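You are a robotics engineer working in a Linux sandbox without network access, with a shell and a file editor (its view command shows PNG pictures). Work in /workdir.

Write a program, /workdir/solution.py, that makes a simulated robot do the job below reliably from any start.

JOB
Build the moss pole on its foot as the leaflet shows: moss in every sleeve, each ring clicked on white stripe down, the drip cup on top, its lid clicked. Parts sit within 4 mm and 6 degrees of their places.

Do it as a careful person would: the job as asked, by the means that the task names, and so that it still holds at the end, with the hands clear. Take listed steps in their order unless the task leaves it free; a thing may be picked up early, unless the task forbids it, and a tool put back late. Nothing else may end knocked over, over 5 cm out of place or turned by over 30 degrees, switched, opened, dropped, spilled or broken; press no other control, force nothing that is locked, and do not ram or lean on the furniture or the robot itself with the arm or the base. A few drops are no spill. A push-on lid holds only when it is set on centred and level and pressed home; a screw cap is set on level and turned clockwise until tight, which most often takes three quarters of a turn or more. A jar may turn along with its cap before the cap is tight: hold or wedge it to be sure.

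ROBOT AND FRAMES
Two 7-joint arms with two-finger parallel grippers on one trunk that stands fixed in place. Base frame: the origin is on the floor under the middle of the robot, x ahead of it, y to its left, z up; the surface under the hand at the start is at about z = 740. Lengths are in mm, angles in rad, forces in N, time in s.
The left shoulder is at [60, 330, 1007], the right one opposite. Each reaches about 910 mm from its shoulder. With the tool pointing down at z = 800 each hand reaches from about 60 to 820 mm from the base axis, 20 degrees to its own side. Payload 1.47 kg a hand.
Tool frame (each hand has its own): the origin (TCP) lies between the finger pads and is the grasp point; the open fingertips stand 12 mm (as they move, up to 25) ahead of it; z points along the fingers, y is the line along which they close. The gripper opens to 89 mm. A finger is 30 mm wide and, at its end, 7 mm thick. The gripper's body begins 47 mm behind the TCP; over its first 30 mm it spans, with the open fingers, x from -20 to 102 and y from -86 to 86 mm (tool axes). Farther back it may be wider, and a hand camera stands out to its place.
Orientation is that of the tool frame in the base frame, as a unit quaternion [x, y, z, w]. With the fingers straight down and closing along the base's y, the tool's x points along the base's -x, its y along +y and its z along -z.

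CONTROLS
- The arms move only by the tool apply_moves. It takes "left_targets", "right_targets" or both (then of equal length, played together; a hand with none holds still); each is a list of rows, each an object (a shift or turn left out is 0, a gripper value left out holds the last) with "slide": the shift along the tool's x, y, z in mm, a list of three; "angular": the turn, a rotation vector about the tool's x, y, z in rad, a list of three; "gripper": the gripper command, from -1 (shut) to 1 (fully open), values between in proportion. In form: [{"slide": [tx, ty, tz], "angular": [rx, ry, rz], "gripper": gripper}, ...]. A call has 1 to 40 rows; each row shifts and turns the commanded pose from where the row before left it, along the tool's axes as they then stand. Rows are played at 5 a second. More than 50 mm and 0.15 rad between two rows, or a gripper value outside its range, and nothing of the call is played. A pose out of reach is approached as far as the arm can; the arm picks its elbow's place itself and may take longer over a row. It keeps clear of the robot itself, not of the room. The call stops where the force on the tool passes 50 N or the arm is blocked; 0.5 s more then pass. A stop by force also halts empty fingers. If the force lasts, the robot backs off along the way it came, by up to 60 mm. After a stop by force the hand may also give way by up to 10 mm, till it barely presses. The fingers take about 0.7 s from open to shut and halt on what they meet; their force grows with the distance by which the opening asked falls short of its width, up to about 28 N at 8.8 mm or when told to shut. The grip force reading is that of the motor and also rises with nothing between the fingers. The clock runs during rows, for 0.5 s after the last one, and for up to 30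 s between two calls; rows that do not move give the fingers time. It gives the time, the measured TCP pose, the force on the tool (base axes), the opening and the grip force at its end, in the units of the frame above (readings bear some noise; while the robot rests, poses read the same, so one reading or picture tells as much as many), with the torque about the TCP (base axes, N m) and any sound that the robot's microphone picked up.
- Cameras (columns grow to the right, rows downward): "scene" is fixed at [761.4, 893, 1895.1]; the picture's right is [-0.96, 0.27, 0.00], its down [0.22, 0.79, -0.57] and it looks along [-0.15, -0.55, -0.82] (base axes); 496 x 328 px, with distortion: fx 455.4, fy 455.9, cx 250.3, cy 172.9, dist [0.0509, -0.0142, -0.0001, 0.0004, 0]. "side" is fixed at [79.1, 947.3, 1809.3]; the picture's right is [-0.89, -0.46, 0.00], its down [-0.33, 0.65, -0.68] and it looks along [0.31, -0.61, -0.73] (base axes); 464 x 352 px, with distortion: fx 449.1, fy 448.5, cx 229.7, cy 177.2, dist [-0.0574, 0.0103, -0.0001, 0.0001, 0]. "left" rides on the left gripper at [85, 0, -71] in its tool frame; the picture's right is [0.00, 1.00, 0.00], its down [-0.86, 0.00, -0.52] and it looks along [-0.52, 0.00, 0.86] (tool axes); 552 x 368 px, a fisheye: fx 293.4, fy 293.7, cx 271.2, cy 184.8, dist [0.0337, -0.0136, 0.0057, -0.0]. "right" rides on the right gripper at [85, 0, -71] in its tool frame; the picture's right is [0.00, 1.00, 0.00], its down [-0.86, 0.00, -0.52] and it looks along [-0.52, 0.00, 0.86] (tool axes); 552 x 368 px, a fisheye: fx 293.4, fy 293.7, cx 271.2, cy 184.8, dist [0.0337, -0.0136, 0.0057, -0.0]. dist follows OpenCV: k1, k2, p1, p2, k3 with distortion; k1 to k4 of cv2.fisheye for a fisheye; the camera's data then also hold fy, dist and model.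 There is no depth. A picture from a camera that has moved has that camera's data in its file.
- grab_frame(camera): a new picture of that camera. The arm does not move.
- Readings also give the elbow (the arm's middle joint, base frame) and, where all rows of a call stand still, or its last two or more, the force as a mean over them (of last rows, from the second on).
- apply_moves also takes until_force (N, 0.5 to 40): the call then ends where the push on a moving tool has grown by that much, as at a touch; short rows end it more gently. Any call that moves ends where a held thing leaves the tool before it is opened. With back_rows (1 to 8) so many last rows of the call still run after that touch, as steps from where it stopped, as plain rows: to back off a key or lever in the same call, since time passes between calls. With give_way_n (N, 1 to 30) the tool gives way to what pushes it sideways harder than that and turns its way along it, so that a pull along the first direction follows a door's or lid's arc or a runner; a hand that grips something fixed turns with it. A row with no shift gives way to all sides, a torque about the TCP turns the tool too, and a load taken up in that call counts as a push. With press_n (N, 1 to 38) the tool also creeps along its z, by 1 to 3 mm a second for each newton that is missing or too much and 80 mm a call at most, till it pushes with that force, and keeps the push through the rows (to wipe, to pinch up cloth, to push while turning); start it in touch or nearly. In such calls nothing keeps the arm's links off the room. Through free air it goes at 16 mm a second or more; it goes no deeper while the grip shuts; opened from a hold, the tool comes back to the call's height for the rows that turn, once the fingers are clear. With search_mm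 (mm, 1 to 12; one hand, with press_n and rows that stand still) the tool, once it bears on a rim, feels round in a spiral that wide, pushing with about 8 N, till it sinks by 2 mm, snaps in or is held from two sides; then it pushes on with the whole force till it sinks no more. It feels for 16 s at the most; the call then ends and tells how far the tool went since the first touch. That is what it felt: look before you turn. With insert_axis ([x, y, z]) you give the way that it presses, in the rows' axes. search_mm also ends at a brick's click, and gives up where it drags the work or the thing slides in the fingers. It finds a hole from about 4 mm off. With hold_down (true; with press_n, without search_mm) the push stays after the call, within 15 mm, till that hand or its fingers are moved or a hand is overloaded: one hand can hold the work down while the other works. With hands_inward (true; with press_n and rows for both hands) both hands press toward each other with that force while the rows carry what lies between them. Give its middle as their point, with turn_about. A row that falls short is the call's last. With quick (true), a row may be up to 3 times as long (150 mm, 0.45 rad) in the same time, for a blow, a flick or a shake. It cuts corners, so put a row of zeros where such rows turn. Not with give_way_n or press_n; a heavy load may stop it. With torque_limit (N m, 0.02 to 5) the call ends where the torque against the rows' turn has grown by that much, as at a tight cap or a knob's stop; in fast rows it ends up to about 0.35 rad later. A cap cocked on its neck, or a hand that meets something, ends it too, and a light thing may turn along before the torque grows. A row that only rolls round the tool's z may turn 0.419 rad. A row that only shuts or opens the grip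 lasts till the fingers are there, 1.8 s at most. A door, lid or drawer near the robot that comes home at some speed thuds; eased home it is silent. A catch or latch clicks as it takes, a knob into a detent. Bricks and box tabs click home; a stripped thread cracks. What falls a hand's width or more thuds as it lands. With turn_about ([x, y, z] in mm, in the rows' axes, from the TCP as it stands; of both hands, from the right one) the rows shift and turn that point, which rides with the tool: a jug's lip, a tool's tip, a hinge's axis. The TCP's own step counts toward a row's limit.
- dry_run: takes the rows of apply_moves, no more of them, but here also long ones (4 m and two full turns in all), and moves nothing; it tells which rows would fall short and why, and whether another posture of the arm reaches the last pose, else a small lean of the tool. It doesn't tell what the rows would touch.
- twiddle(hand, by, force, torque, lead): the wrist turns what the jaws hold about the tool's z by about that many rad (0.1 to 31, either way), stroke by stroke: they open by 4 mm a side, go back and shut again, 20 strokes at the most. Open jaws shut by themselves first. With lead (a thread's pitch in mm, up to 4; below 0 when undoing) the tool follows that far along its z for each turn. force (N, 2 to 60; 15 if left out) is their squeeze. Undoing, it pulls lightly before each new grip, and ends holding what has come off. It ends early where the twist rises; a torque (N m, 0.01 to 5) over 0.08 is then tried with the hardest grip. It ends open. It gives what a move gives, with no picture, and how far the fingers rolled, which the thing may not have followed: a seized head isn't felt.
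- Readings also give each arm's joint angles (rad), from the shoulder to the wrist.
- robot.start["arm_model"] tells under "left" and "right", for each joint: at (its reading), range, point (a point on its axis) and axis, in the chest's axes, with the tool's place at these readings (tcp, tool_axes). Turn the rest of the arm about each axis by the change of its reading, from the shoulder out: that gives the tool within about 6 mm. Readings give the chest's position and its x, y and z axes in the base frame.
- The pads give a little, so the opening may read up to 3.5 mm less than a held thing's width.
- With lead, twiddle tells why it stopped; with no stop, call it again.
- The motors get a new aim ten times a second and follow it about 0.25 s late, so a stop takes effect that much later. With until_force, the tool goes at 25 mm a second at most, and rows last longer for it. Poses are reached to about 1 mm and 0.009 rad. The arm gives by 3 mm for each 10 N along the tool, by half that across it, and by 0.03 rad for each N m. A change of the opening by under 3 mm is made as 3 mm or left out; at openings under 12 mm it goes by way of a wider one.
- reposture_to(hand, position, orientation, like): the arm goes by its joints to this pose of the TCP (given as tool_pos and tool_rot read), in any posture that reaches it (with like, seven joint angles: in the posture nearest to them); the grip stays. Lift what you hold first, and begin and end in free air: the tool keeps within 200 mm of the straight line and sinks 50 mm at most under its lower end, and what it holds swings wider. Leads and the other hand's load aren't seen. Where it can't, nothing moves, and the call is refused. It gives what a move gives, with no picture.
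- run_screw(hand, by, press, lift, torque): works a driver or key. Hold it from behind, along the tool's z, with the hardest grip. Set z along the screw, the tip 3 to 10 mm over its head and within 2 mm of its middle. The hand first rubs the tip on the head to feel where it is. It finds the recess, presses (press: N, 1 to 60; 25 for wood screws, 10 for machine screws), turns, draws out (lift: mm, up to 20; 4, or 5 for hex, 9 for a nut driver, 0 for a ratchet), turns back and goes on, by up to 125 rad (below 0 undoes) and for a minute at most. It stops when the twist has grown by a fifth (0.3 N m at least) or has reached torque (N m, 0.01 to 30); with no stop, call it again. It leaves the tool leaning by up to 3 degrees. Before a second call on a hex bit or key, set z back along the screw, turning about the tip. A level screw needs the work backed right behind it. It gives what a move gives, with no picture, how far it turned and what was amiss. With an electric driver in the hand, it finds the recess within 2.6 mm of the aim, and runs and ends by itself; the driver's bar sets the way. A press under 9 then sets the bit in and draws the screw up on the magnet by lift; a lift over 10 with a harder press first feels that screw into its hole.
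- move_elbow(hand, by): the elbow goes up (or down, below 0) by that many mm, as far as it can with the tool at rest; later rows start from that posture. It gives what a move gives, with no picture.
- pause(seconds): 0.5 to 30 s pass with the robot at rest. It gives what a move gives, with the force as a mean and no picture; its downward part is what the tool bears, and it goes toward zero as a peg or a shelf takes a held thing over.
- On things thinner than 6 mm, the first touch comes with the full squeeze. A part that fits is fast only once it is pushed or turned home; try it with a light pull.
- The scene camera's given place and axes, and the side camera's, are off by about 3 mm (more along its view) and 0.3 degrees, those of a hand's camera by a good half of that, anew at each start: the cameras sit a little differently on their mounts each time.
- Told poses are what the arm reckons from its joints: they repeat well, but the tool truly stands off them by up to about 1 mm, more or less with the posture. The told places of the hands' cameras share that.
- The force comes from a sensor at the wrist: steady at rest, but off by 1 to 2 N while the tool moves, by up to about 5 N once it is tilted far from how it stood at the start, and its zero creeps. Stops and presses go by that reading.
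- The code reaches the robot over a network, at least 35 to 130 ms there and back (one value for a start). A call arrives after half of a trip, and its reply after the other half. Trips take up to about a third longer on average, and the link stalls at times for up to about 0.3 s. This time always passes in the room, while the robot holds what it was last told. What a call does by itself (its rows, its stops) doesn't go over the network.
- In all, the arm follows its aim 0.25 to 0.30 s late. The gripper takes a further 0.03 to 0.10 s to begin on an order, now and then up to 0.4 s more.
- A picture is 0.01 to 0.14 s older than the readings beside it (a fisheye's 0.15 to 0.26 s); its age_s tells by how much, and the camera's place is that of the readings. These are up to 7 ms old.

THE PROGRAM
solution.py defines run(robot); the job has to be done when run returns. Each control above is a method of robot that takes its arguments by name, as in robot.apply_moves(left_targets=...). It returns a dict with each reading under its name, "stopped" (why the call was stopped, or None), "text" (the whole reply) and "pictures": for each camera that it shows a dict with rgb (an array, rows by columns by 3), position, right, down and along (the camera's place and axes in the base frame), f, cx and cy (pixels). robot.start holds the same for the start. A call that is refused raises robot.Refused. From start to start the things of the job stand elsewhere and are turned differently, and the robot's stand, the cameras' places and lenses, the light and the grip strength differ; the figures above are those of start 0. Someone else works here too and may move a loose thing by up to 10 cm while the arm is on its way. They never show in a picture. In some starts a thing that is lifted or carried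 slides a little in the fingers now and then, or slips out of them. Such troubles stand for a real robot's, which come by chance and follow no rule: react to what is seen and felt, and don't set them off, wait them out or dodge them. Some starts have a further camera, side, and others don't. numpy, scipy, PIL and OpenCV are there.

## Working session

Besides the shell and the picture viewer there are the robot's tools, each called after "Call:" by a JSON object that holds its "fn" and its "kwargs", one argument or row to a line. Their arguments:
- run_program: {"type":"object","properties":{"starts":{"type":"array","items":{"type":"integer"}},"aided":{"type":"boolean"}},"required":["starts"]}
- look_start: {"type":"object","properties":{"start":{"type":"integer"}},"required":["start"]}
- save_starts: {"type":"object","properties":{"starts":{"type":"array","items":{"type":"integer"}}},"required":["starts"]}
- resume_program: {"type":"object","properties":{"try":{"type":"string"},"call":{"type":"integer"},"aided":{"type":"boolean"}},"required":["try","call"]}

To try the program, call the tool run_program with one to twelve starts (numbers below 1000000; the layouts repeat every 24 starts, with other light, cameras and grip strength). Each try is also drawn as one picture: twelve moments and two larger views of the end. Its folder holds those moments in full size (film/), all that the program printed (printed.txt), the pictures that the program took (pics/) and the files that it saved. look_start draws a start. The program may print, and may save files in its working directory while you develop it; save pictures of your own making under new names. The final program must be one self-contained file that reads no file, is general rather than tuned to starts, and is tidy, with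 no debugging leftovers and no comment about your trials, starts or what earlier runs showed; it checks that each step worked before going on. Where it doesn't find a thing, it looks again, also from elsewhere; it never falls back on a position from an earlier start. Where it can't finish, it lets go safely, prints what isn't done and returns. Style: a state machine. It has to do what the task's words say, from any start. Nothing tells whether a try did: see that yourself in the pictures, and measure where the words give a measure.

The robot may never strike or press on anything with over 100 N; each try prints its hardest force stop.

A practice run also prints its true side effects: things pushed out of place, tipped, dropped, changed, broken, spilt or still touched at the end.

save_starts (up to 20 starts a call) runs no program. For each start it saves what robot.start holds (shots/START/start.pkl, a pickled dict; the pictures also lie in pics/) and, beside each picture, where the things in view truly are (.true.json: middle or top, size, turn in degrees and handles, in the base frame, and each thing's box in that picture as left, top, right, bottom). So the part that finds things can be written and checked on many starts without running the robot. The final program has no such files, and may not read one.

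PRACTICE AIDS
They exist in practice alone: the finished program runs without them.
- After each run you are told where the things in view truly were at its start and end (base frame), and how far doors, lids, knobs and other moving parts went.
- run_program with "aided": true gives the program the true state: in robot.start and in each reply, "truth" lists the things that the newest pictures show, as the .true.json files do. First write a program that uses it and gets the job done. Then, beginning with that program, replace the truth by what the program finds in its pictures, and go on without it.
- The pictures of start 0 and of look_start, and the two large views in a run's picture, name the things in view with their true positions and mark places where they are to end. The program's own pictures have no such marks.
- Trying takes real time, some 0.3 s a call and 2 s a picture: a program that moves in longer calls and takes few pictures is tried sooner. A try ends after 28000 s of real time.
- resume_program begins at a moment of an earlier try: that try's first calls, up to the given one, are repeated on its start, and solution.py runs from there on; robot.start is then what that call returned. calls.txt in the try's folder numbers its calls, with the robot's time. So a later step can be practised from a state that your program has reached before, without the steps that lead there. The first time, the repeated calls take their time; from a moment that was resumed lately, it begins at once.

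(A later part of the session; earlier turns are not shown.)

```bash
cd /workdir && cat src/d_scene* src/b_arm* src/e_hand*
```

```text
# --------------------------------------------------------------------------------------------
# What is on the table
# --------------------------------------------------------------------------------------------

CELL = 4.0
GROUND = np.dstack([*np.meshgrid(np.arange(120, 920, CELL), np.arange(-760, 760, CELL))])
GOOD_FIT, FAIR_FIT = 0.75, 0.55


def ground_at(height):
    return np.dstack([GROUND, np.broadcast_to(height, GROUND.shape[:2])])


def top_view(views, images, hidden, height):
    """The mean of the views' images on a level plane, cell by cell; 0 where no view sees it."""
    total = weight = 0.0
    for view, image, covered in zip(views, images, hidden):
        pixels = view.project(ground_at(height))
        total = total + view.sample(image * ~covered, pixels)
        weight = weight + view.sample(~covered, pixels)
    return total / np.maximum(weight, 1.0)


def stencil(length, width=None, yaw=0.0, reach=None):
    """An averaging kernel over the cells: a disc of that diameter, or a turned rectangle."""
    count = int((reach or length) / CELL)
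    steps = CELL * np.arange(-count, count + 1)
    cells = np.dstack(np.meshgrid(steps, steps)) @ turn(UP, yaw)[:2, :2]
    if width is None:
        inside = np.linalg.norm(cells, axis=2) <= length / 2
    else:
        inside = np.all(np.abs(cells) <= [length / 2, width / 2], axis=2)
    return (inside / inside.sum()).astype(np.float32)


def blob_scores(layer, length, width=None, yaws=(0.0,)):
    """How well a disc, or a rectangle at each yaw, is filled while its surroundings are not."""
    scores = []
    for yaw in yaws:
        inner, gap, outer = (stencil(length + more, width and width + more, yaw, length)
                             for more in (-4, 12, 36))
        around = (outer > 0) & (gap == 0)
        crowded = cv2.filter2D(np.maximum(layer, 0), -1, (around / around.sum()).astype(np.float32))
        scores.append(cv2.filter2D(layer, -1, inner) - 1.5 * np.maximum(crowded - 0.2, 0))
    return np.array(scores)


def peaks(score, least, count):
    """The cells where a score is highest in its neighbourhood, best first."""
    score = cv2.GaussianBlur(score, (0, 0), 1.0)
    cells = np.argwhere((score >= cv2.dilate(score, np.ones((7, 7), np.uint8))) & (score > least))
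    return sorted(map(tuple, cells), key=lambda cell: -score[cell])[:count]


def find_board(views):
    """The rectangle of the board's size that takes in the most pale wood, or None."""
    parts = [np.any([view.marks[kind] for kind in (SLEEVE, MOSS, RING, LID)], axis=0) for view in views]
    pale = top_view(views, [2.0 * view.pale - 1 for view in views],
                    [view.blocked | covered for view, covered in zip(views, parts)], BOARD_Z)
    best = 0.25, None
    for yaw in np.radians(np.arange(-10, 10.1, 0.5)):
        kernel = stencil(BOARD_SIZE[1] + 1, BOARD_SIZE[0] + 1, yaw + np.pi / 2)
        score = cv2.filter2D(pale, -1, kernel, borderType=cv2.BORDER_CONSTANT)
        cell = np.unravel_index(np.argmax(score), score.shape)
        if score[cell] > best[0]:
            best = score[cell], Board(GROUND[cell], turn(UP, yaw)[:2, :2])
    return best[1]


def find_open_table(views, board):
    """For each cell, how far it is from anything large that stands on the table or was not seen."""
    wood = top_view(views, [1.0 * view.wood for view in views], [view.blocked for view in views], TABLE_Z)
    clear = ((wood > 0.5) | (board.outside(GROUND) < 30)).astype(np.uint8)
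    clear = cv2.morphologyEx(clear, cv2.MORPH_OPEN, np.ones((5, 5), np.uint8))
    clear = cv2.morphologyEx(clear, cv2.MORPH_CLOSE, (stencil(110, reach=56) > 0).astype(np.uint8))
    return CELL * cv2.distanceTransform(np.pad(clear, 1), cv2.DIST_L2, 5)[1:-1, 1:-1]


def wrong_way_up(part, views, others):
    """Above 0 where a sleeve's floor or a ring's stripe is seen at the part's top end."""
    if part.kind not in (SLEEVE, RING):
        return 0.0
    doubts = [0.0]
    for view in views:
        shares = [view.coloured_share(end, others) for end in (part, part.flipped())]
        if None not in shares:
            doubts.append(shares[1] - shares[0])
    return max(doubts) + min(doubts)


class Scene:
    """The board, the loose parts on and beside it, and the pole as far as it is built."""

    def __init__(self, board):
        self.board, self.loose, self.pole = board, [], []
        self.in_hand = None
        self.open_table = np.full(GROUND.shape[:2], 1000.0)

    @property
    def parts(self):
        return self.loose + self.pole

    @property
    def steps_left(self):
        return STEPS[max(len(self.pole) - 1, 0):]

    @property
    def socket(self):
        """The part of the pole that takes the next one."""
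        return self.pole[-2] if self.pole[-1].kind is MOSS else self.pole[-1]

    def next_place(self):
        """The next part where it is to end."""
        kind = self.steps_left[0]
        sunk = 0.0 if kind is RING else kind.sink
        return Part(kind, self.socket.top - kind.sink * UP, sunk=sunk)

    def others(self, part):
        return [other for other in self.parts if other is not part and other.sunk < other.kind.height]

    def missing(self, kind):
        """How many parts of a kind are still to be found."""
        found = sum(part.kind is kind for part in self.loose) + (self.in_hand is kind)
        return self.steps_left.count(kind) - found

    @property
    def unfound(self):
        return sum(self.missing(kind) for kind in set(STEPS))

    def leaflet_distance(self, points):
        """How far points are from what stands beyond the board: the leaflet, leaning back, or the like."""
        cells = np.round((points[..., 1::-1] - GROUND[0, 0, ::-1]) / CELL).astype(int)
        cells = np.clip(cells, 0, np.array(self.open_table.shape) - 1)
        above = 0.59 * (points[..., 2] - TABLE_Z) - 0.81 * (self.board.beyond(points) - 30)
        return np.maximum(above, self.open_table[cells[..., 0], cells[..., 1]] - 12)

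    def move_pole(self, shift):
        self.pole = [part.moved(pose(shift)) for part in self.pole]

    def nearest(self, part):
        """The loose part that is most likely this one."""
        alike = [other for other in self.loose if other.kind is part.kind]
        return min(alike, key=lambda other: np.linalg.norm(other.middle - part.middle), default=None)

    def rests(self, part):
        """Poses near this one in which it can rest: standing, lying or leaning over the board's edge."""
        board, radius, half = self.board, part.kind.radius, part.kind.height / 2
        outside, way_up = board.outside(part.middle), np.sign(part.axis[2])
        if part.lying:
            return [part.laid(part.heading).resting(TABLE_Z if outside > 0 else BOARD_Z)]
        standing, poses = part.centred(part.middle, way_up * UP), []
        if -4 < outside < radius + 6:
            lean = np.arctan2(BOARD_Z - TABLE_Z, max(outside, 3) + radius - 0.3 * half - 1)
            axis = np.cos(lean) * UP + np.sin(lean) * board.outward(part.middle)
            poses.append(part.centred(part.middle, way_up * axis).resting(TABLE_Z))
        if not 5 < outside < radius - 4:
            poses.append(standing.resting(BOARD_Z if outside < radius / 2 else TABLE_Z))
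        return poses

    def rested(self, part):
        return max(self.rests(part), key=lambda rest: rest.axis @ part.axis)

    def settle(self, guess, views, others):
        """Fits a loose part; it rests on the board or table unless the pictures speak against it."""
        steady = (angle_between(guess.axis, self.rested(guess).axis) < 0.1
                  and not -20 < self.board.outside(guess.middle) < 35)
        free, free_quality = fit(guess, views, others, slack=(20, 20, 4, 0.04 if steady else 0.25))
        rests = [rest.moved(pose(np.clip(free.middle[2] - rest.middle[2], -6, 6) * UP))
                 for rest in self.rests(free)]
        rested, quality = max((fit(rest, views, others, slack=(10, 10, 2, 0.02), reaches=(5, 3, 3))
                               for rest in rests), key=lambda result: result[1])
        return (self.rested(rested), quality) if quality > free_quality - 0.2 else (free, free_quality)

    def identify(self, guess, views, others):
        """Fits a loose part; where there is doubt, also the other way up or lying another way."""
        part, quality = self.settle(guess, views, others)
        doubt = wrong_way_up(part, views, others)
        if part.kind in (FOOT, MOSS) or (quality > GOOD_FIT and doubt < 0.1 and not part.lying):
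            return part, quality
        rivals = [part.flipped()]
        if part.lying:
            count = 2 if part.kind is SLEEVE else 6
            rivals = [self.rested(part.laid(part.heading + 2 * np.pi * k / count)) for k in range(1, count)]
        results = [(quality - doubt + (0.03 if part.lying else 0.15), part, quality)]
        for rival in rivals:
            other, other_quality = self.settle(rival, views, others)
            results.append((other_quality - wrong_way_up(other, views, others), other, other_quality))
        return max(results, key=lambda result: result[0])[1:]

    def guesses(self, kind, views, known, margin, fallen):
        """Poses in which a part would cover its colour where no known part explains the pictures."""
        hidden = [view.blocked | view.parts_mask(known, grow=1) for view in views]
        evidence, level = [view.evidence[kind] for view in views], self.board.level(GROUND)
        region = (self.board.outside(GROUND) < margin) & (self.open_table > 0)

        def cover(height, *shape):
            return blob_scores(top_view(views, evidence, hidden, level + height), *shape) * region

        heights = {FOOT: (5,), LID: (9,), RING: (14, 26)}.get(kind, np.linspace(4, kind.height - 4, 4))
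        score = np.mean([cover(height, 2 * kind.radius)[0] for height in heights], axis=0)
        found = [Part(kind, ground_at(level)[cell]) for cell in peaks(score, 0.2, 6)]
        if fallen:
            yaws = np.linspace(0, np.pi, 12, endpoint=False)
            scores = cover(kind.radius, kind.height, 2 * kind.radius, yaws)
            for cell in peaks(scores.max(axis=0), 0.3, 4):
                heading = yaws[np.argmax(scores[(slice(None), *cell)])]
                if (GROUND[cell] - self.board.middle) @ [np.cos(heading), np.sin(heading)] < 0:
                    heading += np.pi
                found.append(self.rested(Part(kind, ground_at(level)[cell]).laid(heading)))
        return found

    def search(self, kind, views, known, least, margin=170.0, fallen=False):
        """Parts of a kind that the views show besides the known ones, best first."""
        results = []
        for guess in self.guesses(kind, views, known, margin, fallen):
            part, quality = self.identify(guess, views, known)
            shares, support = np.array([view.agreement(part, known) for view in views]).T
            if quality > least and shares.max() > 0.4 and np.average(support, weights=shares) > 0.3:
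                results.append((quality + 0.3 * np.average(support, weights=shares), part))
        found = []
        for _, part in sorted(results, key=lambda result: -result[0]):
            apart = all(other.distance(part.middle) > 0.6 * part.kind.radius for other in known + found)
            if apart and any(view.unexplained(part, known + found) > 0.4 for view in views):
                found.append(part)
        return found

    def find_missing(self, views, margin=170.0):
        """Adds the loose parts that the views show: first the plain ones, then the hard ones."""
        for least, fallen in ((GOOD_FIT, False), (FAIR_FIT, True)):
            for kind in (SLEEVE, MOSS, RING, LID, CUP):
                if self.missing(kind) > 0:
                    found = self.search(kind, views, self.parts, least, margin, fallen)
                    self.loose += found[:self.missing(kind)]

    def find_foot(self, views):
        """Finds the foot and moves the pole to it. Tells whether it was seen."""
        feet = self.search(FOOT, views, [], FAIR_FIT)
        if feet and self.pole:
            self.move_pole((feet[0].base - self.pole[0].base) * [1, 1, 0])
        self.pole = self.pole or [self.rested(replace(foot, axis=UP)) for foot in feet[:1]]
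        return bool(feet)

    def find_seated(self, view):
        """The next part as a view shows it in its place on the pole, or None."""
        place = self.next_place()
        if place.kind is MOSS:
            share, support = view.agreement(replace(place, sunk=MOSS.height - 4), self.loose)
            return place if share > 0.5 and support > 0.4 else None
        seen, quality = fit(place, [view], self.others(None), slack=(5, 5, 3, 0.05))
        return seen if quality > 0.45 and seen.is_near(place, aside=7, above=6, turned=0.1) else None

    def update(self, view, wanted=None):
        """Drops the parts that a view shows to be gone, refits the near ones and finds the missing."""
        share, support = view.agreement(self.pole[0], self.others(self.pole[0]))
        if share > 0.3 and support < 0.3:
            self.find_foot([view])
        for part in list(self.loose):
            share, support = view.agreement(part, self.others(part))
            near = wanted is not None and wanted.distance(part.middle) < 90
            if share < 0.6 or (support > 0.25 and not near):
                continue
            self.loose.remove(part)
            better, quality = self.identify(part, [view], self.others(None))
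            if quality > (FAIR_FIT if part is wanted else GOOD_FIT):
                self.loose.append(better)
            elif support > -0.1 and part is not wanted:
                self.loose.append(part)
        self.find_missing([view])


# --------------------------------------------------------------------------------------------
# The arms
# --------------------------------------------------------------------------------------------

class Arm:
    """Kinematics of one arm. Its methods work on stacks of postures and poses."""

    def __init__(self, start, hand):
        model = start["arm_model"][hand]
        chest = pose(start["chest position"], np.array(start["chest axes"]).T)
        self.at = np.array(model["at"])
        self.low, self.high = np.array(model["range"]).T
        self.points = placed(chest, np.array(model["point"]))
        self.axes = unit(np.array(model["axis"]) @ chest[:3, :3].T)
        self.tool = chest @ pose(model["tcp"], np.array(model["tool_axes"]).T)
        self.shoulder = self.points[1]
        self.outward = np.sign(self.shoulder[1])

    def links(self, q):
        """For each link, the rigid motion away from the model's reference posture."""
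        change = (q - self.at)[:, :, None, None]
        skew = np.cross(np.eye(3)[None], self.axes[:, None, :])
        turns = np.eye(3) + np.sin(change) * skew + (1 - np.cos(change)) * (skew @ skew)
        moves = np.tile(np.eye(4), (len(q), 7, 1, 1))
        moves[:, :, :3, :3] = turns
        moves[:, :, :3, 3] = self.points - np.einsum("kjab,jb->kja", turns, self.points)
        for joint in range(1, 7):
            moves[:, joint] = moves[:, joint - 1] @ moves[:, joint]
        return moves

    def tools(self, q):
        return self.links(q)[:, 6] @ self.tool

    def step_towards(self, q, goals, elbow_out=None):
        """One damped Newton step; returns the change of the joints and what was amiss (mm)."""
        moves = self.links(q)
        tools = moves[:, 6] @ self.tool
        axes = np.einsum("kjab,jb->kja", moves[:, :, :3, :3], self.axes)
        points = np.einsum("kjab,jb->kja", moves[:, :, :3, :3], self.points) + moves[:, :, :3, 3]
        twist = Rotation.from_matrix(goals[:, :3, :3] @ tools[:, :3, :3].transpose(0, 2, 1))
        error = [goals[:, :3, 3] - tools[:, :3, 3], LEVER * twist.as_rotvec()]
        slope = [np.cross(axes, tools[:, None, :3, 3] - points), LEVER * axes]
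        if elbow_out is not None:
            side = self.outward * unit(np.cross(UP, goals[:, :3, 3] - self.shoulder))
            error.append((elbow_out - np.sum((points[:, 3] - self.shoulder) * side, 1))[:, None])
            swing = np.cross(axes, points[:, None, 3] - points) @ side[:, :, None]
            swing[:, 3:] = 0
            slope.append(swing)
        error, slope = np.concatenate(error, 1), np.concatenate(slope, 2)
        amiss = np.linalg.norm(error, axis=1)
        damping = (10 + 0.1 * amiss ** 2)[:, None, None] * np.eye(7)
        change = np.linalg.solve(slope @ slope.transpose(0, 2, 1) + damping, slope @ error[:, :, None])
        return change[:, :, 0], amiss

    def follow(self, q, goals, steps=4, margin=0.12):
        """Where the joints go when the tool slides to the goals, and whether it gets there."""
        for _ in range(steps):
            q = q + self.step_towards(q, goals)[0]
        return q, (self.step_towards(q, goals)[1] < 2.0) & self.within_range(q, margin)

    def solve(self, goals, elbow_out, wrist_over):
        """Elbow-up postures for the goals, with the elbow so many mm outward of its plane.

        With wrist_over the forearm is rolled half round, which reaches nearer to the shoulder.
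        """
        reach = goals[:, :3, 3] - self.shoulder
        q = np.tile([0.0, -0.3, 0.0, 2.0, 0.0, 1.2, 0.0], (len(goals), 1))
        q[:, 1] = np.where(np.linalg.norm(reach, axis=1) > 520, 0.4, -0.4)
        q[:, 0] = np.arctan2(reach[:, 1], reach[:, 0]) * self.axes[0, 2]
        q[wrist_over, 4:6] = np.pi, -1.2
        facing = np.einsum("kab,ka->kb", self.tools(q)[:, :3, :3], goals[:, :3, 1])
        roll = np.sign(self.axes[6] @ self.tool[:3, 2])
        q[:, 6] = roll * np.arctan2(-facing[:, 0], facing[:, 1])
        for _ in range(22):
            change, amiss = self.step_towards(q, goals, elbow_out)
            q = q + change
        q[:, [0, 2, 4, 6]] = (q[:, [0, 2, 4, 6]] + np.pi) % (2 * np.pi) - np.pi
        return q, (amiss < 2.0) & self.within_range(q)

    def within_range(self, q, margin=0.12):
        inside = np.all((q > self.low + margin) & (q < self.high - margin), axis=1)
        return inside & (q[:, 3] > 0.53 + margin)

    def strain(self, q):
        """The seconds that it is worth to keep so far from the joints' ends and from full stretch."""
        room = np.minimum(q - self.low, self.high - q).min(axis=1)
        return 3 * ramp(room, 0.45, 0.12) ** 2 + 3 * ramp(q[:, 3], 2.3, 2.7)


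class Hand:
    """One arm with its gripper and camera: the commands to it and what it last reported."""

    def __init__(self, robot, name):
        self.robot, self.name, self.arm = robot, name, Arm(robot.start, name)
        self.held = None  # the part in its fingers, in the tool frame
        self.held_width = 0.0
        self.corrections = []  # estimates of how far ahead of its told place the camera sits
        self.snapped = False
        self.read(robot.start)
        self.aim = self.tool  # the commanded pose

    def read(self, reply):
        def own(key):
            return np.array(reply[f"{self.name}_{key}"], float)

        self.tool = pose(own("tool_pos"), Rotation.from_quat(own("tool_rot")).as_matrix())
        self.joints, self.opening = own("joint angles"), float(own("grip_width"))
        self.stopped = reply.get("stopped")
        self.snapped |= any(line.startswith("heard") and ("snap" in line or "click" in line)
                            for line in reply.get("text", "").splitlines())

    @property
    def correction(self):
        return float(np.median(self.corrections or [0.0]))

    def calibrate(self, view, seen, known):
        """Learns the camera's place from a part of known height; tells how much too high the view is."""
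        self.corrections.append(np.clip(view.correction + seen.middle[2] - known.middle[2], -8, 8))
        return self.correction - view.correction

    @property
    def lost_load(self):
        return self.held is not None and self.opening < self.held_width - 8

    @property
    def fits_on_pole(self):
        """Whether the held part can be put on the pole without the fingers touching that."""
        held, tip = self.held, fingertip(self.held_width)
        lowest = min((np.array([x, 0, tip]) - held.base) @ held.axis for x in (-15, 15))
        return lowest > held.kind.finger_floor - 4 and angle_between(held.axis, -UP) < 0.6

    def play(self, rows, **options):
        """Plays rows; tells whether they all ran."""
        for first in range(0, len(rows), 40):
            targets = {f"{self.name}_targets": rows[first:first + 40]}
            try:
                self.read(self.robot.apply_moves(**targets, **options))
            except self.robot.Refused as refusal:
                self.stopped = str(refusal)
            if self.stopped:
                self.aim = self.tool
                return False
        return True

    def slide(self, *legs, opening=None, **options):
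        """Moves the tool in straight lines; each leg is a pose and the length of a row in mm."""
        rows = []
        for goal, step in legs:
            shift = goal[:3, 3] - self.aim[:3, 3]
            twist = Rotation.from_matrix(self.aim[:3, :3].T @ goal[:3, :3]).as_rotvec()
            count = int(max(np.linalg.norm(shift) / step, np.linalg.norm(twist) / 0.1)) + 1
            for index in range(count):
                axes = self.aim[:3, :3] @ turn(twist, index / count)
                rows.append({"slide": (shift @ axes / count).tolist(), "angular": (twist / count).tolist()})
            self.aim = goal
        if opening is not None:
            rows[0]["gripper"] = 2 * opening / FULL_OPENING - 1
        return self.play(rows, **options)

    def rise(self, height, opening=None):
        return self.slide((shifted(self.aim, height * UP), 25), opening=opening)

    def grip(self, opening):
        self.play([{"gripper": 2 * opening / FULL_OPENING - 1}])

    def reposture(self, joints):
        """Goes by the joints to a posture; tells whether it got there."""
        goal = self.arm.tools(joints[None])[0]
        try:
            self.read(self.robot.reposture_to(
                hand=self.name, position=goal[:3, 3].tolist(), like=joints.tolist(),
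                orientation=Rotation.from_matrix(goal[:3, :3]).as_quat().tolist()))
        except self.robot.Refused:
            return False
        self.aim = self.tool if self.stopped else goal
        return not self.stopped

    def rest(self):
        self.read(self.robot.pause(seconds=0.5))

    def look(self):
        self.rest()
        picture = self.robot.grab_frame(camera=self.name)["pictures"][self.name]
        return View(picture, self.tool, self.opening, self.correction)
```

```bash
cd /workdir && cat src/f_plan*
```

```text
# --------------------------------------------------------------------------------------------
# Planning
# --------------------------------------------------------------------------------------------

LEAST_GAP = 5.0
CAMERA = np.array([85.0, 0.0, -71.0])
LOOK_GAP = 25.0  # between the held part and the pole while both are looked at
LOOK_ANGLE = 0.22  # between the fingers' direction and the camera's line to the pole then
CLEAR_HEIGHT = BOARD_Z + 110  # above all loose parts
STRAIGHT_TILTS = (0.0, 0.2, 0.4)  # of the fingers against a part's axis, to put it on the pole
STEEP_TILTS = (0.55, 0.8, 1.05)  # to stand a lying part up
OVER_TILTS = (2.1, 2.35, 2.6)  # to lay down one that is the wrong way up
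YAWS = np.linspace(0, 2 * np.pi, 24, endpoint=False)


def gripper_balls(opening):
    """Balls (x, y, z, radius) that stand for the gripper in the tool frame; fingers are points."""
    half, tip = opening / 2, fingertip(opening)
    balls = [(90, 0, -79, 25), (55, 0, -105, 20), (-42, 0, -90, 23), (-42, 0, -108, 23),
             (0, 0, -64, 23), (0, 0, -165, 45), (0, 0, -205, 45), (0, 0, -250, 48)]
    for side in (-1, 1):
        balls += [(x, side * (half + y), tip - z, 0)
                  for x in (-15, 15) for y, z in ((0, 0), (7, 0), (13, 8), (13, 26), (15, 42))]
        balls += [(0, side * (half + 7), tip, 0), (0, side * (half + 13), tip - 17, 0),
                  (0, side * (half + 12), tip - 54, 17), (0, side * (half + 26), tip - 76, 21),
                  (0, side * 34, -64, 24), (0, side * 27, -100, 32), (0, side * 20, -135, 38)]
    return np.array(balls, float)


def load_balls(held):
    """Balls that stand for a held part in the tool frame."""
    if held is None:
        return np.zeros((0, 4))
    return np.array([(*held.at(share * held.kind.height), held.kind.radius) for share in (0.25, 0.5, 0.75)])


def all_placed(frames, points):
    return np.einsum("kab,nb->kna", frames[:, :3, :3], points) + frames[:, None, :3, 3]


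def arm_balls(arm, postures, opening, held=None):
    """Centres (for each posture) and radii of balls that stand for an arm, upper arm first."""
    links, points = arm.links(postures), arm.points
    upper = points[1] + np.linspace(0, 1, 5)[:, None] * (points[2] - points[1])
    back = arm.axes[4] * np.dot(points[3] - points[4], arm.axes[4])
    elbow = np.array([points[3], points[4] + 0.85 * back, points[4] + 0.65 * back])
    bulge = np.outer([40, 72, 72, 0], arm.outward * arm.axes[5])
    fore = points[4] + np.outer([0.45, 0.25, 0.0, 0.0], back) + bulge
    tool = np.vstack([gripper_balls(opening), load_balls(held)])
    centres = [all_placed(links[:, 1], upper), all_placed(links[:, 3], elbow), all_placed(links[:, 4], fore),
               all_placed(links[:, 6] @ arm.tool, tool[:, :3])]
    return np.concatenate(centres, 1), np.concatenate([[65] * 5, [85, 60, 55, 50, 45, 50, 58], tool[:, 3]])


def travel_time(starts, ends):
    return 0.9 + 1.1 * np.abs(ends - starts).max(-1)


def carry_time(starts, ends):
    """With a load, the wrist cannot turn over, and the shoulder had better not."""
    crossings = starts * ends < 0
    return np.where(crossings[..., 5], np.inf, travel_time(starts, ends) + crossings[..., 1])


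def crowding(gap):
    """The seconds that it is worth to avoid so narrow a gap."""
    return np.where(gap < LEAST_GAP, np.inf, 8 * ramp(gap, 22, LEAST_GAP) ** 2)


def from_the_side(tilt):
    return abs(tilt) > max(STRAIGHT_TILTS)


def grasp_width(kind, tilt):
    return 2 * kind.radius if from_the_side(tilt) else kind.width


def finger_opening(width):
    return min(width + 26.0, FULL_OPENING)


def raised(tools, heights):
    result = tools.copy()
    result[:, 2, 3] += heights
    return result


def kept_above(tools, width, level):
    """The tool poses, raised where the fingers would come too near a level at work on that width."""
    points = np.vstack([gripper_balls(opening)[:, :3] for opening in (width, finger_opening(width))])
    return raised(tools, np.maximum(level + 2.5 - all_placed(tools, points)[..., 2].min(1), 0))


@dataclass
class Stops:
    """Ways to work at one place: the tool poses there, postures to come in from, and their costs."""

    tools: np.ndarray
    postures: np.ndarray
    costs: np.ndarray


@dataclass
class Plan:
    """Which hand takes which part how, and whether only to put it down again elsewhere."""

    cost: float
    hand: Hand
    part: Part
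    grasp: np.ndarray
    width: float
    posture: np.ndarray
    relay: bool

    def grasp_of(self, part):
        """The same grasp for the part as it now stands."""
        change = turn_onto(self.part.axis, part.axis)
        return pose(part.middle - change @ self.part.middle, change) @ self.grasp


class Planner:
    """Chooses grasps, postures and ways that keep clear of the scene and of the robot itself."""

    def __init__(self, scene, hands):
        self.scene, self.hands = scene, hands
        self.mishaps = []  # the hands and tool poses at which the present step has gone wrong
        self.parked = {hand: self.viewpoint(hand, 270, 570, 1180) for hand in hands}

    @staticmethod
    def viewpoint(hand, x, y, z=1130):
        """A posture from which the hand's camera looks down at the table; y counts to its side."""
        side = hand.arm.outward
        goal = pose([x, side * y, z], pointing_down(-side * 0.35, -0.26))
        return hand.arm.solve(goal[None], np.array([80.0]), np.array([False]))[0][0]

    def other(self, hand):
        return next(other for other in self.hands if other is not hand)

    def room_gaps(self, centres, radii, ignore=()):
        """For each set of balls, the least gap to the parts, the table and the leaflet."""
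        board, heights = self.scene.board, centres[..., 2]
        floor = np.where(board.outside(centres) < radii + 4, BOARD_Z, TABLE_Z)
        gaps = [heights - floor + np.where(radii == 0, 3 * (heights - floor), 0),
                self.scene.leaflet_distance(centres), 720 - np.abs(centres[..., 1])]
        gaps += [part.distance(centres) for part in self.scene.parts if part not in ignore]
        return np.min(np.min(gaps, axis=0) - radii, axis=1)

    def gaps(self, hand, postures, opening, held=None, ignore=(), other_parked=True):
        """For each posture, the least gap between this arm and anything else."""
        centres, radii = arm_balls(hand.arm, postures, opening, held)
        other = self.other(hand)
        other_posture = self.parked[other] if other_parked else other.joints
        other_centres, other_radii = arm_balls(other.arm, other_posture[None], FULL_OPENING)
        columns = [arm.shoulder - drop * UP for arm in (hand.arm, other.arm) for drop in range(70, 400, 55)]
        fixed = np.vstack([other_centres[0, other_radii > 20], columns])
        fixed_radii = np.concatenate([other_radii[other_radii > 20] + 20, np.full(len(columns), 75)])
        far = (np.arange(len(radii)) >= 7) & (radii > 0)
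        to_fixed = np.linalg.norm(centres[:, far, None] - fixed, axis=3) - fixed_radii - radii[far, None]
        to_self = np.linalg.norm(centres[:, 11:, None] - centres[:, None, :5], axis=3) - 70 - radii[11:, None]
        return np.min([self.room_gaps(centres[:, 5:], radii[5:], ignore),
                       to_fixed.min((1, 2)), to_self.min((1, 2))], axis=0)

    def wariness(self, hand, tools):
        """The seconds that it is worth not to try again as before: with this hand, from these poses."""
        costs = np.zeros(len(tools))
        for tool in (tool for other, tool in self.mishaps if other is hand):
            near = np.linalg.norm(tools[:, :2, 3] - tool[:2, 3], axis=1) < 70
            costs += 1.5 + 8 * (near & (tools[:, :3, 0] @ tool[:3, 0] > 0.8))
        return costs

    def stops(self, hand, entries, tools, openings, ignore, held=None):
        """All postures from which the tool can slide from an entry pose to its working pose.

        The first opening is that at the entry; the fingers pass through the others at work.
        """
        free = np.all([self.room_gaps(all_placed(tools, balls[:, :3]), balls[:, 3], ignore) > LEAST_GAP
                       for balls in map(gripper_balls, openings[1:])], axis=0)
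        index, elbow, over = (a.ravel() for a in np.meshgrid(np.flatnonzero(free), (80, 170, -80), (0, 1)))
        if len(index) == 0:
            return None
        postures, usable = hand.arm.solve(entries[index], elbow, over > 0)
        if not usable.any():
            return None
        index, postures, costs = index[usable], postures[usable], (3.0 * over + 0.5 * (elbow != 80))[usable]
        gap, now = self.gaps(hand, postures, openings[0], held), postures
        above = raised(tools, entries[:, 2, 3] - tools[:, 2, 3])
        for goals in (above, (above + tools) / 2, tools):
            now, usable = hand.arm.follow(now, goals[index])
            gap = np.min([gap] + [self.gaps(hand, now, opening, None, ignore) for opening in openings[1:]], 0)
            costs = costs + np.where(usable, 0.0, np.inf)
        costs += crowding(gap) + hand.arm.strain(postures) + hand.arm.strain(now)
        costs += self.wariness(hand, entries[index])
        usable = np.isfinite(costs)
        return Stops(tools[index][usable], postures[usable], costs[usable]) if usable.any() else None

    @staticmethod
    def grasps(part, tilt):
        """Tool poses all round a part, with the fingers leaning by the tilt against its axis."""
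        kind = part.kind
        level = across(part.axis)[0]
        own_axes = np.column_stack([np.cross(level, part.axis), level, part.axis])
        axes = np.array([own_axes @ pointing_down(yaw, tilt) for yaw in YAWS])
        axes = axes[axes[:, 2, 2] < -0.45]
        if from_the_side(tilt):
            point, depth = part.at(kind.waist), 9.0
        else:
            point, depth = part.at(kind.finger_floor + 15 * abs(np.sin(tilt))), 0.0
        ahead = fingertip(grasp_width(kind, tilt)) - depth
        return np.array([pose(point - ahead * a[:, 2], a) for a in axes])

    @staticmethod
    def hover_heights(tools):
        """How far above a grasp the hand comes in."""
        return np.maximum(CLEAR_HEIGHT + 20 - tools[..., 2, 3], 60.0)

    def pick_stops(self, hand, part, tilt):
        tools, width = self.grasps(part, tilt), grasp_width(part.kind, tilt)
        if len(tools) == 0:
            return None
        if from_the_side(tilt):
            tools = kept_above(tools, width, part.lowest)
        openings = FULL_OPENING, finger_opening(width), width
        return self.stops(hand, raised(tools, self.hover_heights(tools)), tools, openings, [part])

    @staticmethod
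    def tools_for(held, place, axes):
        """The tool poses with these axes that bring a held part's middle to that of a place."""
        return np.array([pose(place.middle - a @ held.middle, a) for a in axes])

    @staticmethod
    def turned_axes(held, lean):
        """Tool axes for all yaws that give a held part this lean, with the fingers mostly down."""
        axis = pointing_down() @ held.axis
        wanted = np.array([np.copysign(np.sin(lean), axis[0]), 0.0, np.cos(lean)])
        return np.array([turn(UP, yaw) @ turn_onto(axis, wanted) @ pointing_down() for yaw in YAWS])

    @staticmethod
    def look_offset(held):
        """From where a held part is seated to where it and the pole's top are both in view."""
        sight = np.array([-np.sin(LOOK_ANGLE), 0.0, np.cos(LOOK_ANGLE)])
        rim = held.at(-LOOK_GAP)
        seen = CAMERA + sight * np.dot(rim - CAMERA, held.axis) / np.dot(sight, held.axis)
        return held.at(held.kind.sink) - seen

    def pole_stops(self, hand, held):
        """Ways to put a held part on the pole."""
        kind, offset = held.kind, self.look_offset(held)
        tools = self.tools_for(held, self.scene.next_place(), self.turned_axes(held, 0.0))
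        entries = np.array([shifted(tool, tool[:3, :3] @ offset) for tool in tools])
        openings = kind.width, finger_opening(kind.width)
        return self.stops(hand, entries, raised(tools, kind.drop), openings, self.scene.pole, held)

    def free_spots(self, hand, but):
        """Points on the board with room round them, handy for this hand and for the pole's."""
        scene, spots = self.scene, ground_at(BOARD_Z + 20)[::5, ::5].reshape(-1, 3)
        builder = min(self.hands, key=lambda h: np.linalg.norm(h.arm.shoulder - scene.pole[0].base))
        room = np.min([part.distance(spots) for part in scene.parts if part is not but], axis=0)
        costs = np.where((scene.board.outside(spots) < -55) & (room > 55), 0.0, np.inf)
        costs += np.maximum(110 - room, 0) + np.maximum(150 - scene.pole[0].distance(spots), 0)
        for arm in (hand.arm, builder.arm):
            costs += np.maximum(np.abs(np.linalg.norm((spots - arm.shoulder)[:, :2], axis=1) - 450) - 70, 0)
        chosen = []
        while len(chosen) < 4 and np.isfinite(costs.min()):
            chosen.append(spots[np.argmin(costs)])
            costs[np.linalg.norm(spots - chosen[-1], axis=1) < 90] = np.inf
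        return chosen

    def spot_stops(self, hand, held, width, but=None):
        """Ways to put a held part down on the board: upright if the wrist allows, else on its side.

        The lid is put down aslant then, and settles by itself.
        """
        lean = angle_between(held.axis, -UP) - max(STEEP_TILTS)
        lean = 0.0 if lean < 0.3 else lean if held.kind is LID else np.pi / 2
        axes, tools = self.turned_axes(held, lean), []
        for spot in self.free_spots(hand, but):
            place = held.centred(spot, axes[0] @ held.axis).resting(BOARD_Z)
            tools += list(self.tools_for(held, place, axes))
        if not tools:
            return None
        tools, openings = kept_above(np.array(tools), width, BOARD_Z), (width, finger_opening(width), width)
        return self.stops(hand, raised(tools, CLEAR_HEIGHT - BOARD_Z), tools, openings, [but], held)

    def plans(self, parts, tilts, relay):
        """The best plan for each hand, part and tilt that has one."""
        for hand in self.hands:
            for tilt in sorted({sign * tilt for tilt in tilts for sign in (-1, 1)}):
                drops = None
                for part in parts:
                    picks, width = self.pick_stops(hand, part, tilt), grasp_width(part.kind, tilt)
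                    if picks is None:
                        continue
                    held = part.moved(np.linalg.inv(picks.tools[0]))
                    if relay:
                        drops = self.spot_stops(hand, held, width, part)
                    else:
                        drops = drops or self.pole_stops(hand, held)
                    if drops is None:
                        continue
                    onward = (carry_time(picks.postures[:, None], drops.postures) + drops.costs).min(1)
                    costs = picks.costs + travel_time(hand.joints, picks.postures) + onward
                    costs += 8 * np.abs(picks.tools[:, 2, 1])
                    costs += 0 if relay else (35 if part.kind.clicks else 10) * abs(tilt)
                    costs += np.linalg.norm(part.base - self.scene.pole[0].base) / 60
                    best = np.argmin(costs)
                    if np.isfinite(costs[best]):
                        yield Plan(costs[best], hand, part, picks.tools[best], width,
                                   picks.postures[best], relay)

    def choices(self):
        """Plans for the next step, best first: straight to the pole, by way of the board, or
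        clearing a neighbour away."""
        wanted = [part for part in self.scene.loose if part.kind is self.scene.steps_left[0]]
        neighbours = [other for other in self.scene.loose if other not in wanted
                      and any(other.distance(part.middle) < 70 for part in wanted)]
        upright = [part for part in wanted if part.lean < 0.8]
        toppled = [part for part in wanted if part.lean > 1.9]
        all_tilts = STRAIGHT_TILTS + STEEP_TILTS
        for parts, tilts, relay in ((upright, STRAIGHT_TILTS, False), (wanted, all_tilts, True),
                                    (toppled, OVER_TILTS, True), (neighbours, all_tilts, True)):
            yield from sorted(self.plans(parts, tilts, relay), key=lambda plan: plan.cost)

    def can_slide(self, hand, goal, opening, ignore):
        """Whether the tool gets to a pose in a straight line, clear of everything but the ignored."""
        postures, start = hand.joints[None], hand.tool[:3, 3]
        for share in (0.3, 0.6, 0.8, 1.0):
            step = pose(start + share * (goal[:3, 3] - start), goal[:3, :3])
            postures, usable = hand.arm.follow(postures, step[None], steps=6, margin=0.03)
            if not usable[0] or self.gaps(hand, postures, opening, None, ignore, other_parked=False)[0] < 1:
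                return False
        return True

    def way_gaps(self, hand, starts, ends):
        """The least gap on each straight way of the joints; negative where it swings too wide."""
        shares = np.linspace(0, 1, 21)[:, None]
        postures = (starts[:, None] + shares * (ends - starts)[:, None]).reshape(-1, 7)
        gaps = self.gaps(hand, postures, hand.opening, hand.held, other_parked=False).reshape(-1, 21)
        path = hand.arm.tools(postures)[:, :3, 3].reshape(-1, 21, 3)
        swing = np.linalg.norm(path - path[:, :1] - shares * (path[:, -1:] - path[:, :1]), axis=2).max(1)
        sink = np.minimum(path[:, 0, 2], path[:, -1, 2]) - path[..., 2].min(1)
        near_ends = np.minimum(gaps[:, :1] + 120 * shares.T, gaps[:, -1:] + 120 * (1 - shares.T))
        return np.where((swing < 180) & (sink < 40), (gaps - np.minimum(near_ends, 25)).min(1) + 3, -1.0)

    def ways(self, hand, goal):
        """Lists of postures that lead to the goal with room to spare, quickest first."""
        start = hand.joints
        if self.gaps(hand, goal[None], hand.opening, hand.held, other_parked=False)[0] < 0:
            return
        if self.way_gaps(hand, start[None], goal[None])[0] > 0:
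            yield [goal]
        middles = start + np.array([0, 0.25, 0.5, 0.75, 1])[:, None] * (goal - start)
        tools = hand.arm.tools(middles)
        outward = unit((tools[:, :3, 3] - hand.arm.shoulder) * [1, 1, 0])
        vias = [self.parked[hand][None]]
        for lift in (0, 60, 130, 210, 300):
            for spread in (0, -110, 110):
                goals = raised(tools, lift)
                goals[:, :3, 3] += spread * outward
                postures, usable = hand.arm.follow(middles, goals, steps=10)
                vias.append(postures[usable])
        vias = np.vstack(vias)
        vias = vias[(self.gaps(hand, vias, hand.opening, hand.held, other_parked=False) > 25)
                    & (np.isfinite(carry_time(start, vias)) | (hand.held is None))]
        if len(vias) == 0:
            return
        firsts = self.way_gaps(hand, np.tile(start, (len(vias), 1)), vias) > 0
        lasts = self.way_gaps(hand, vias, np.tile(goal, (len(vias), 1))) > 0
        pairs = [(a, b) for a in np.flatnonzero(firsts) for b in np.flatnonzero(lasts)]
        pairs.sort(key=lambda p: travel_time(start, vias[p[0]]) + travel_time(vias[p[1]], goal)
                   + (p[0] != p[1]) * travel_time(vias[p[0]], vias[p[1]]))
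        for a, b in pairs[:300]:
            if a == b:
                yield [vias[a], goal]
            elif self.way_gaps(hand, vias[[a]], vias[[b]])[0] > 0:
                yield [vias[a], vias[b], goal]
```

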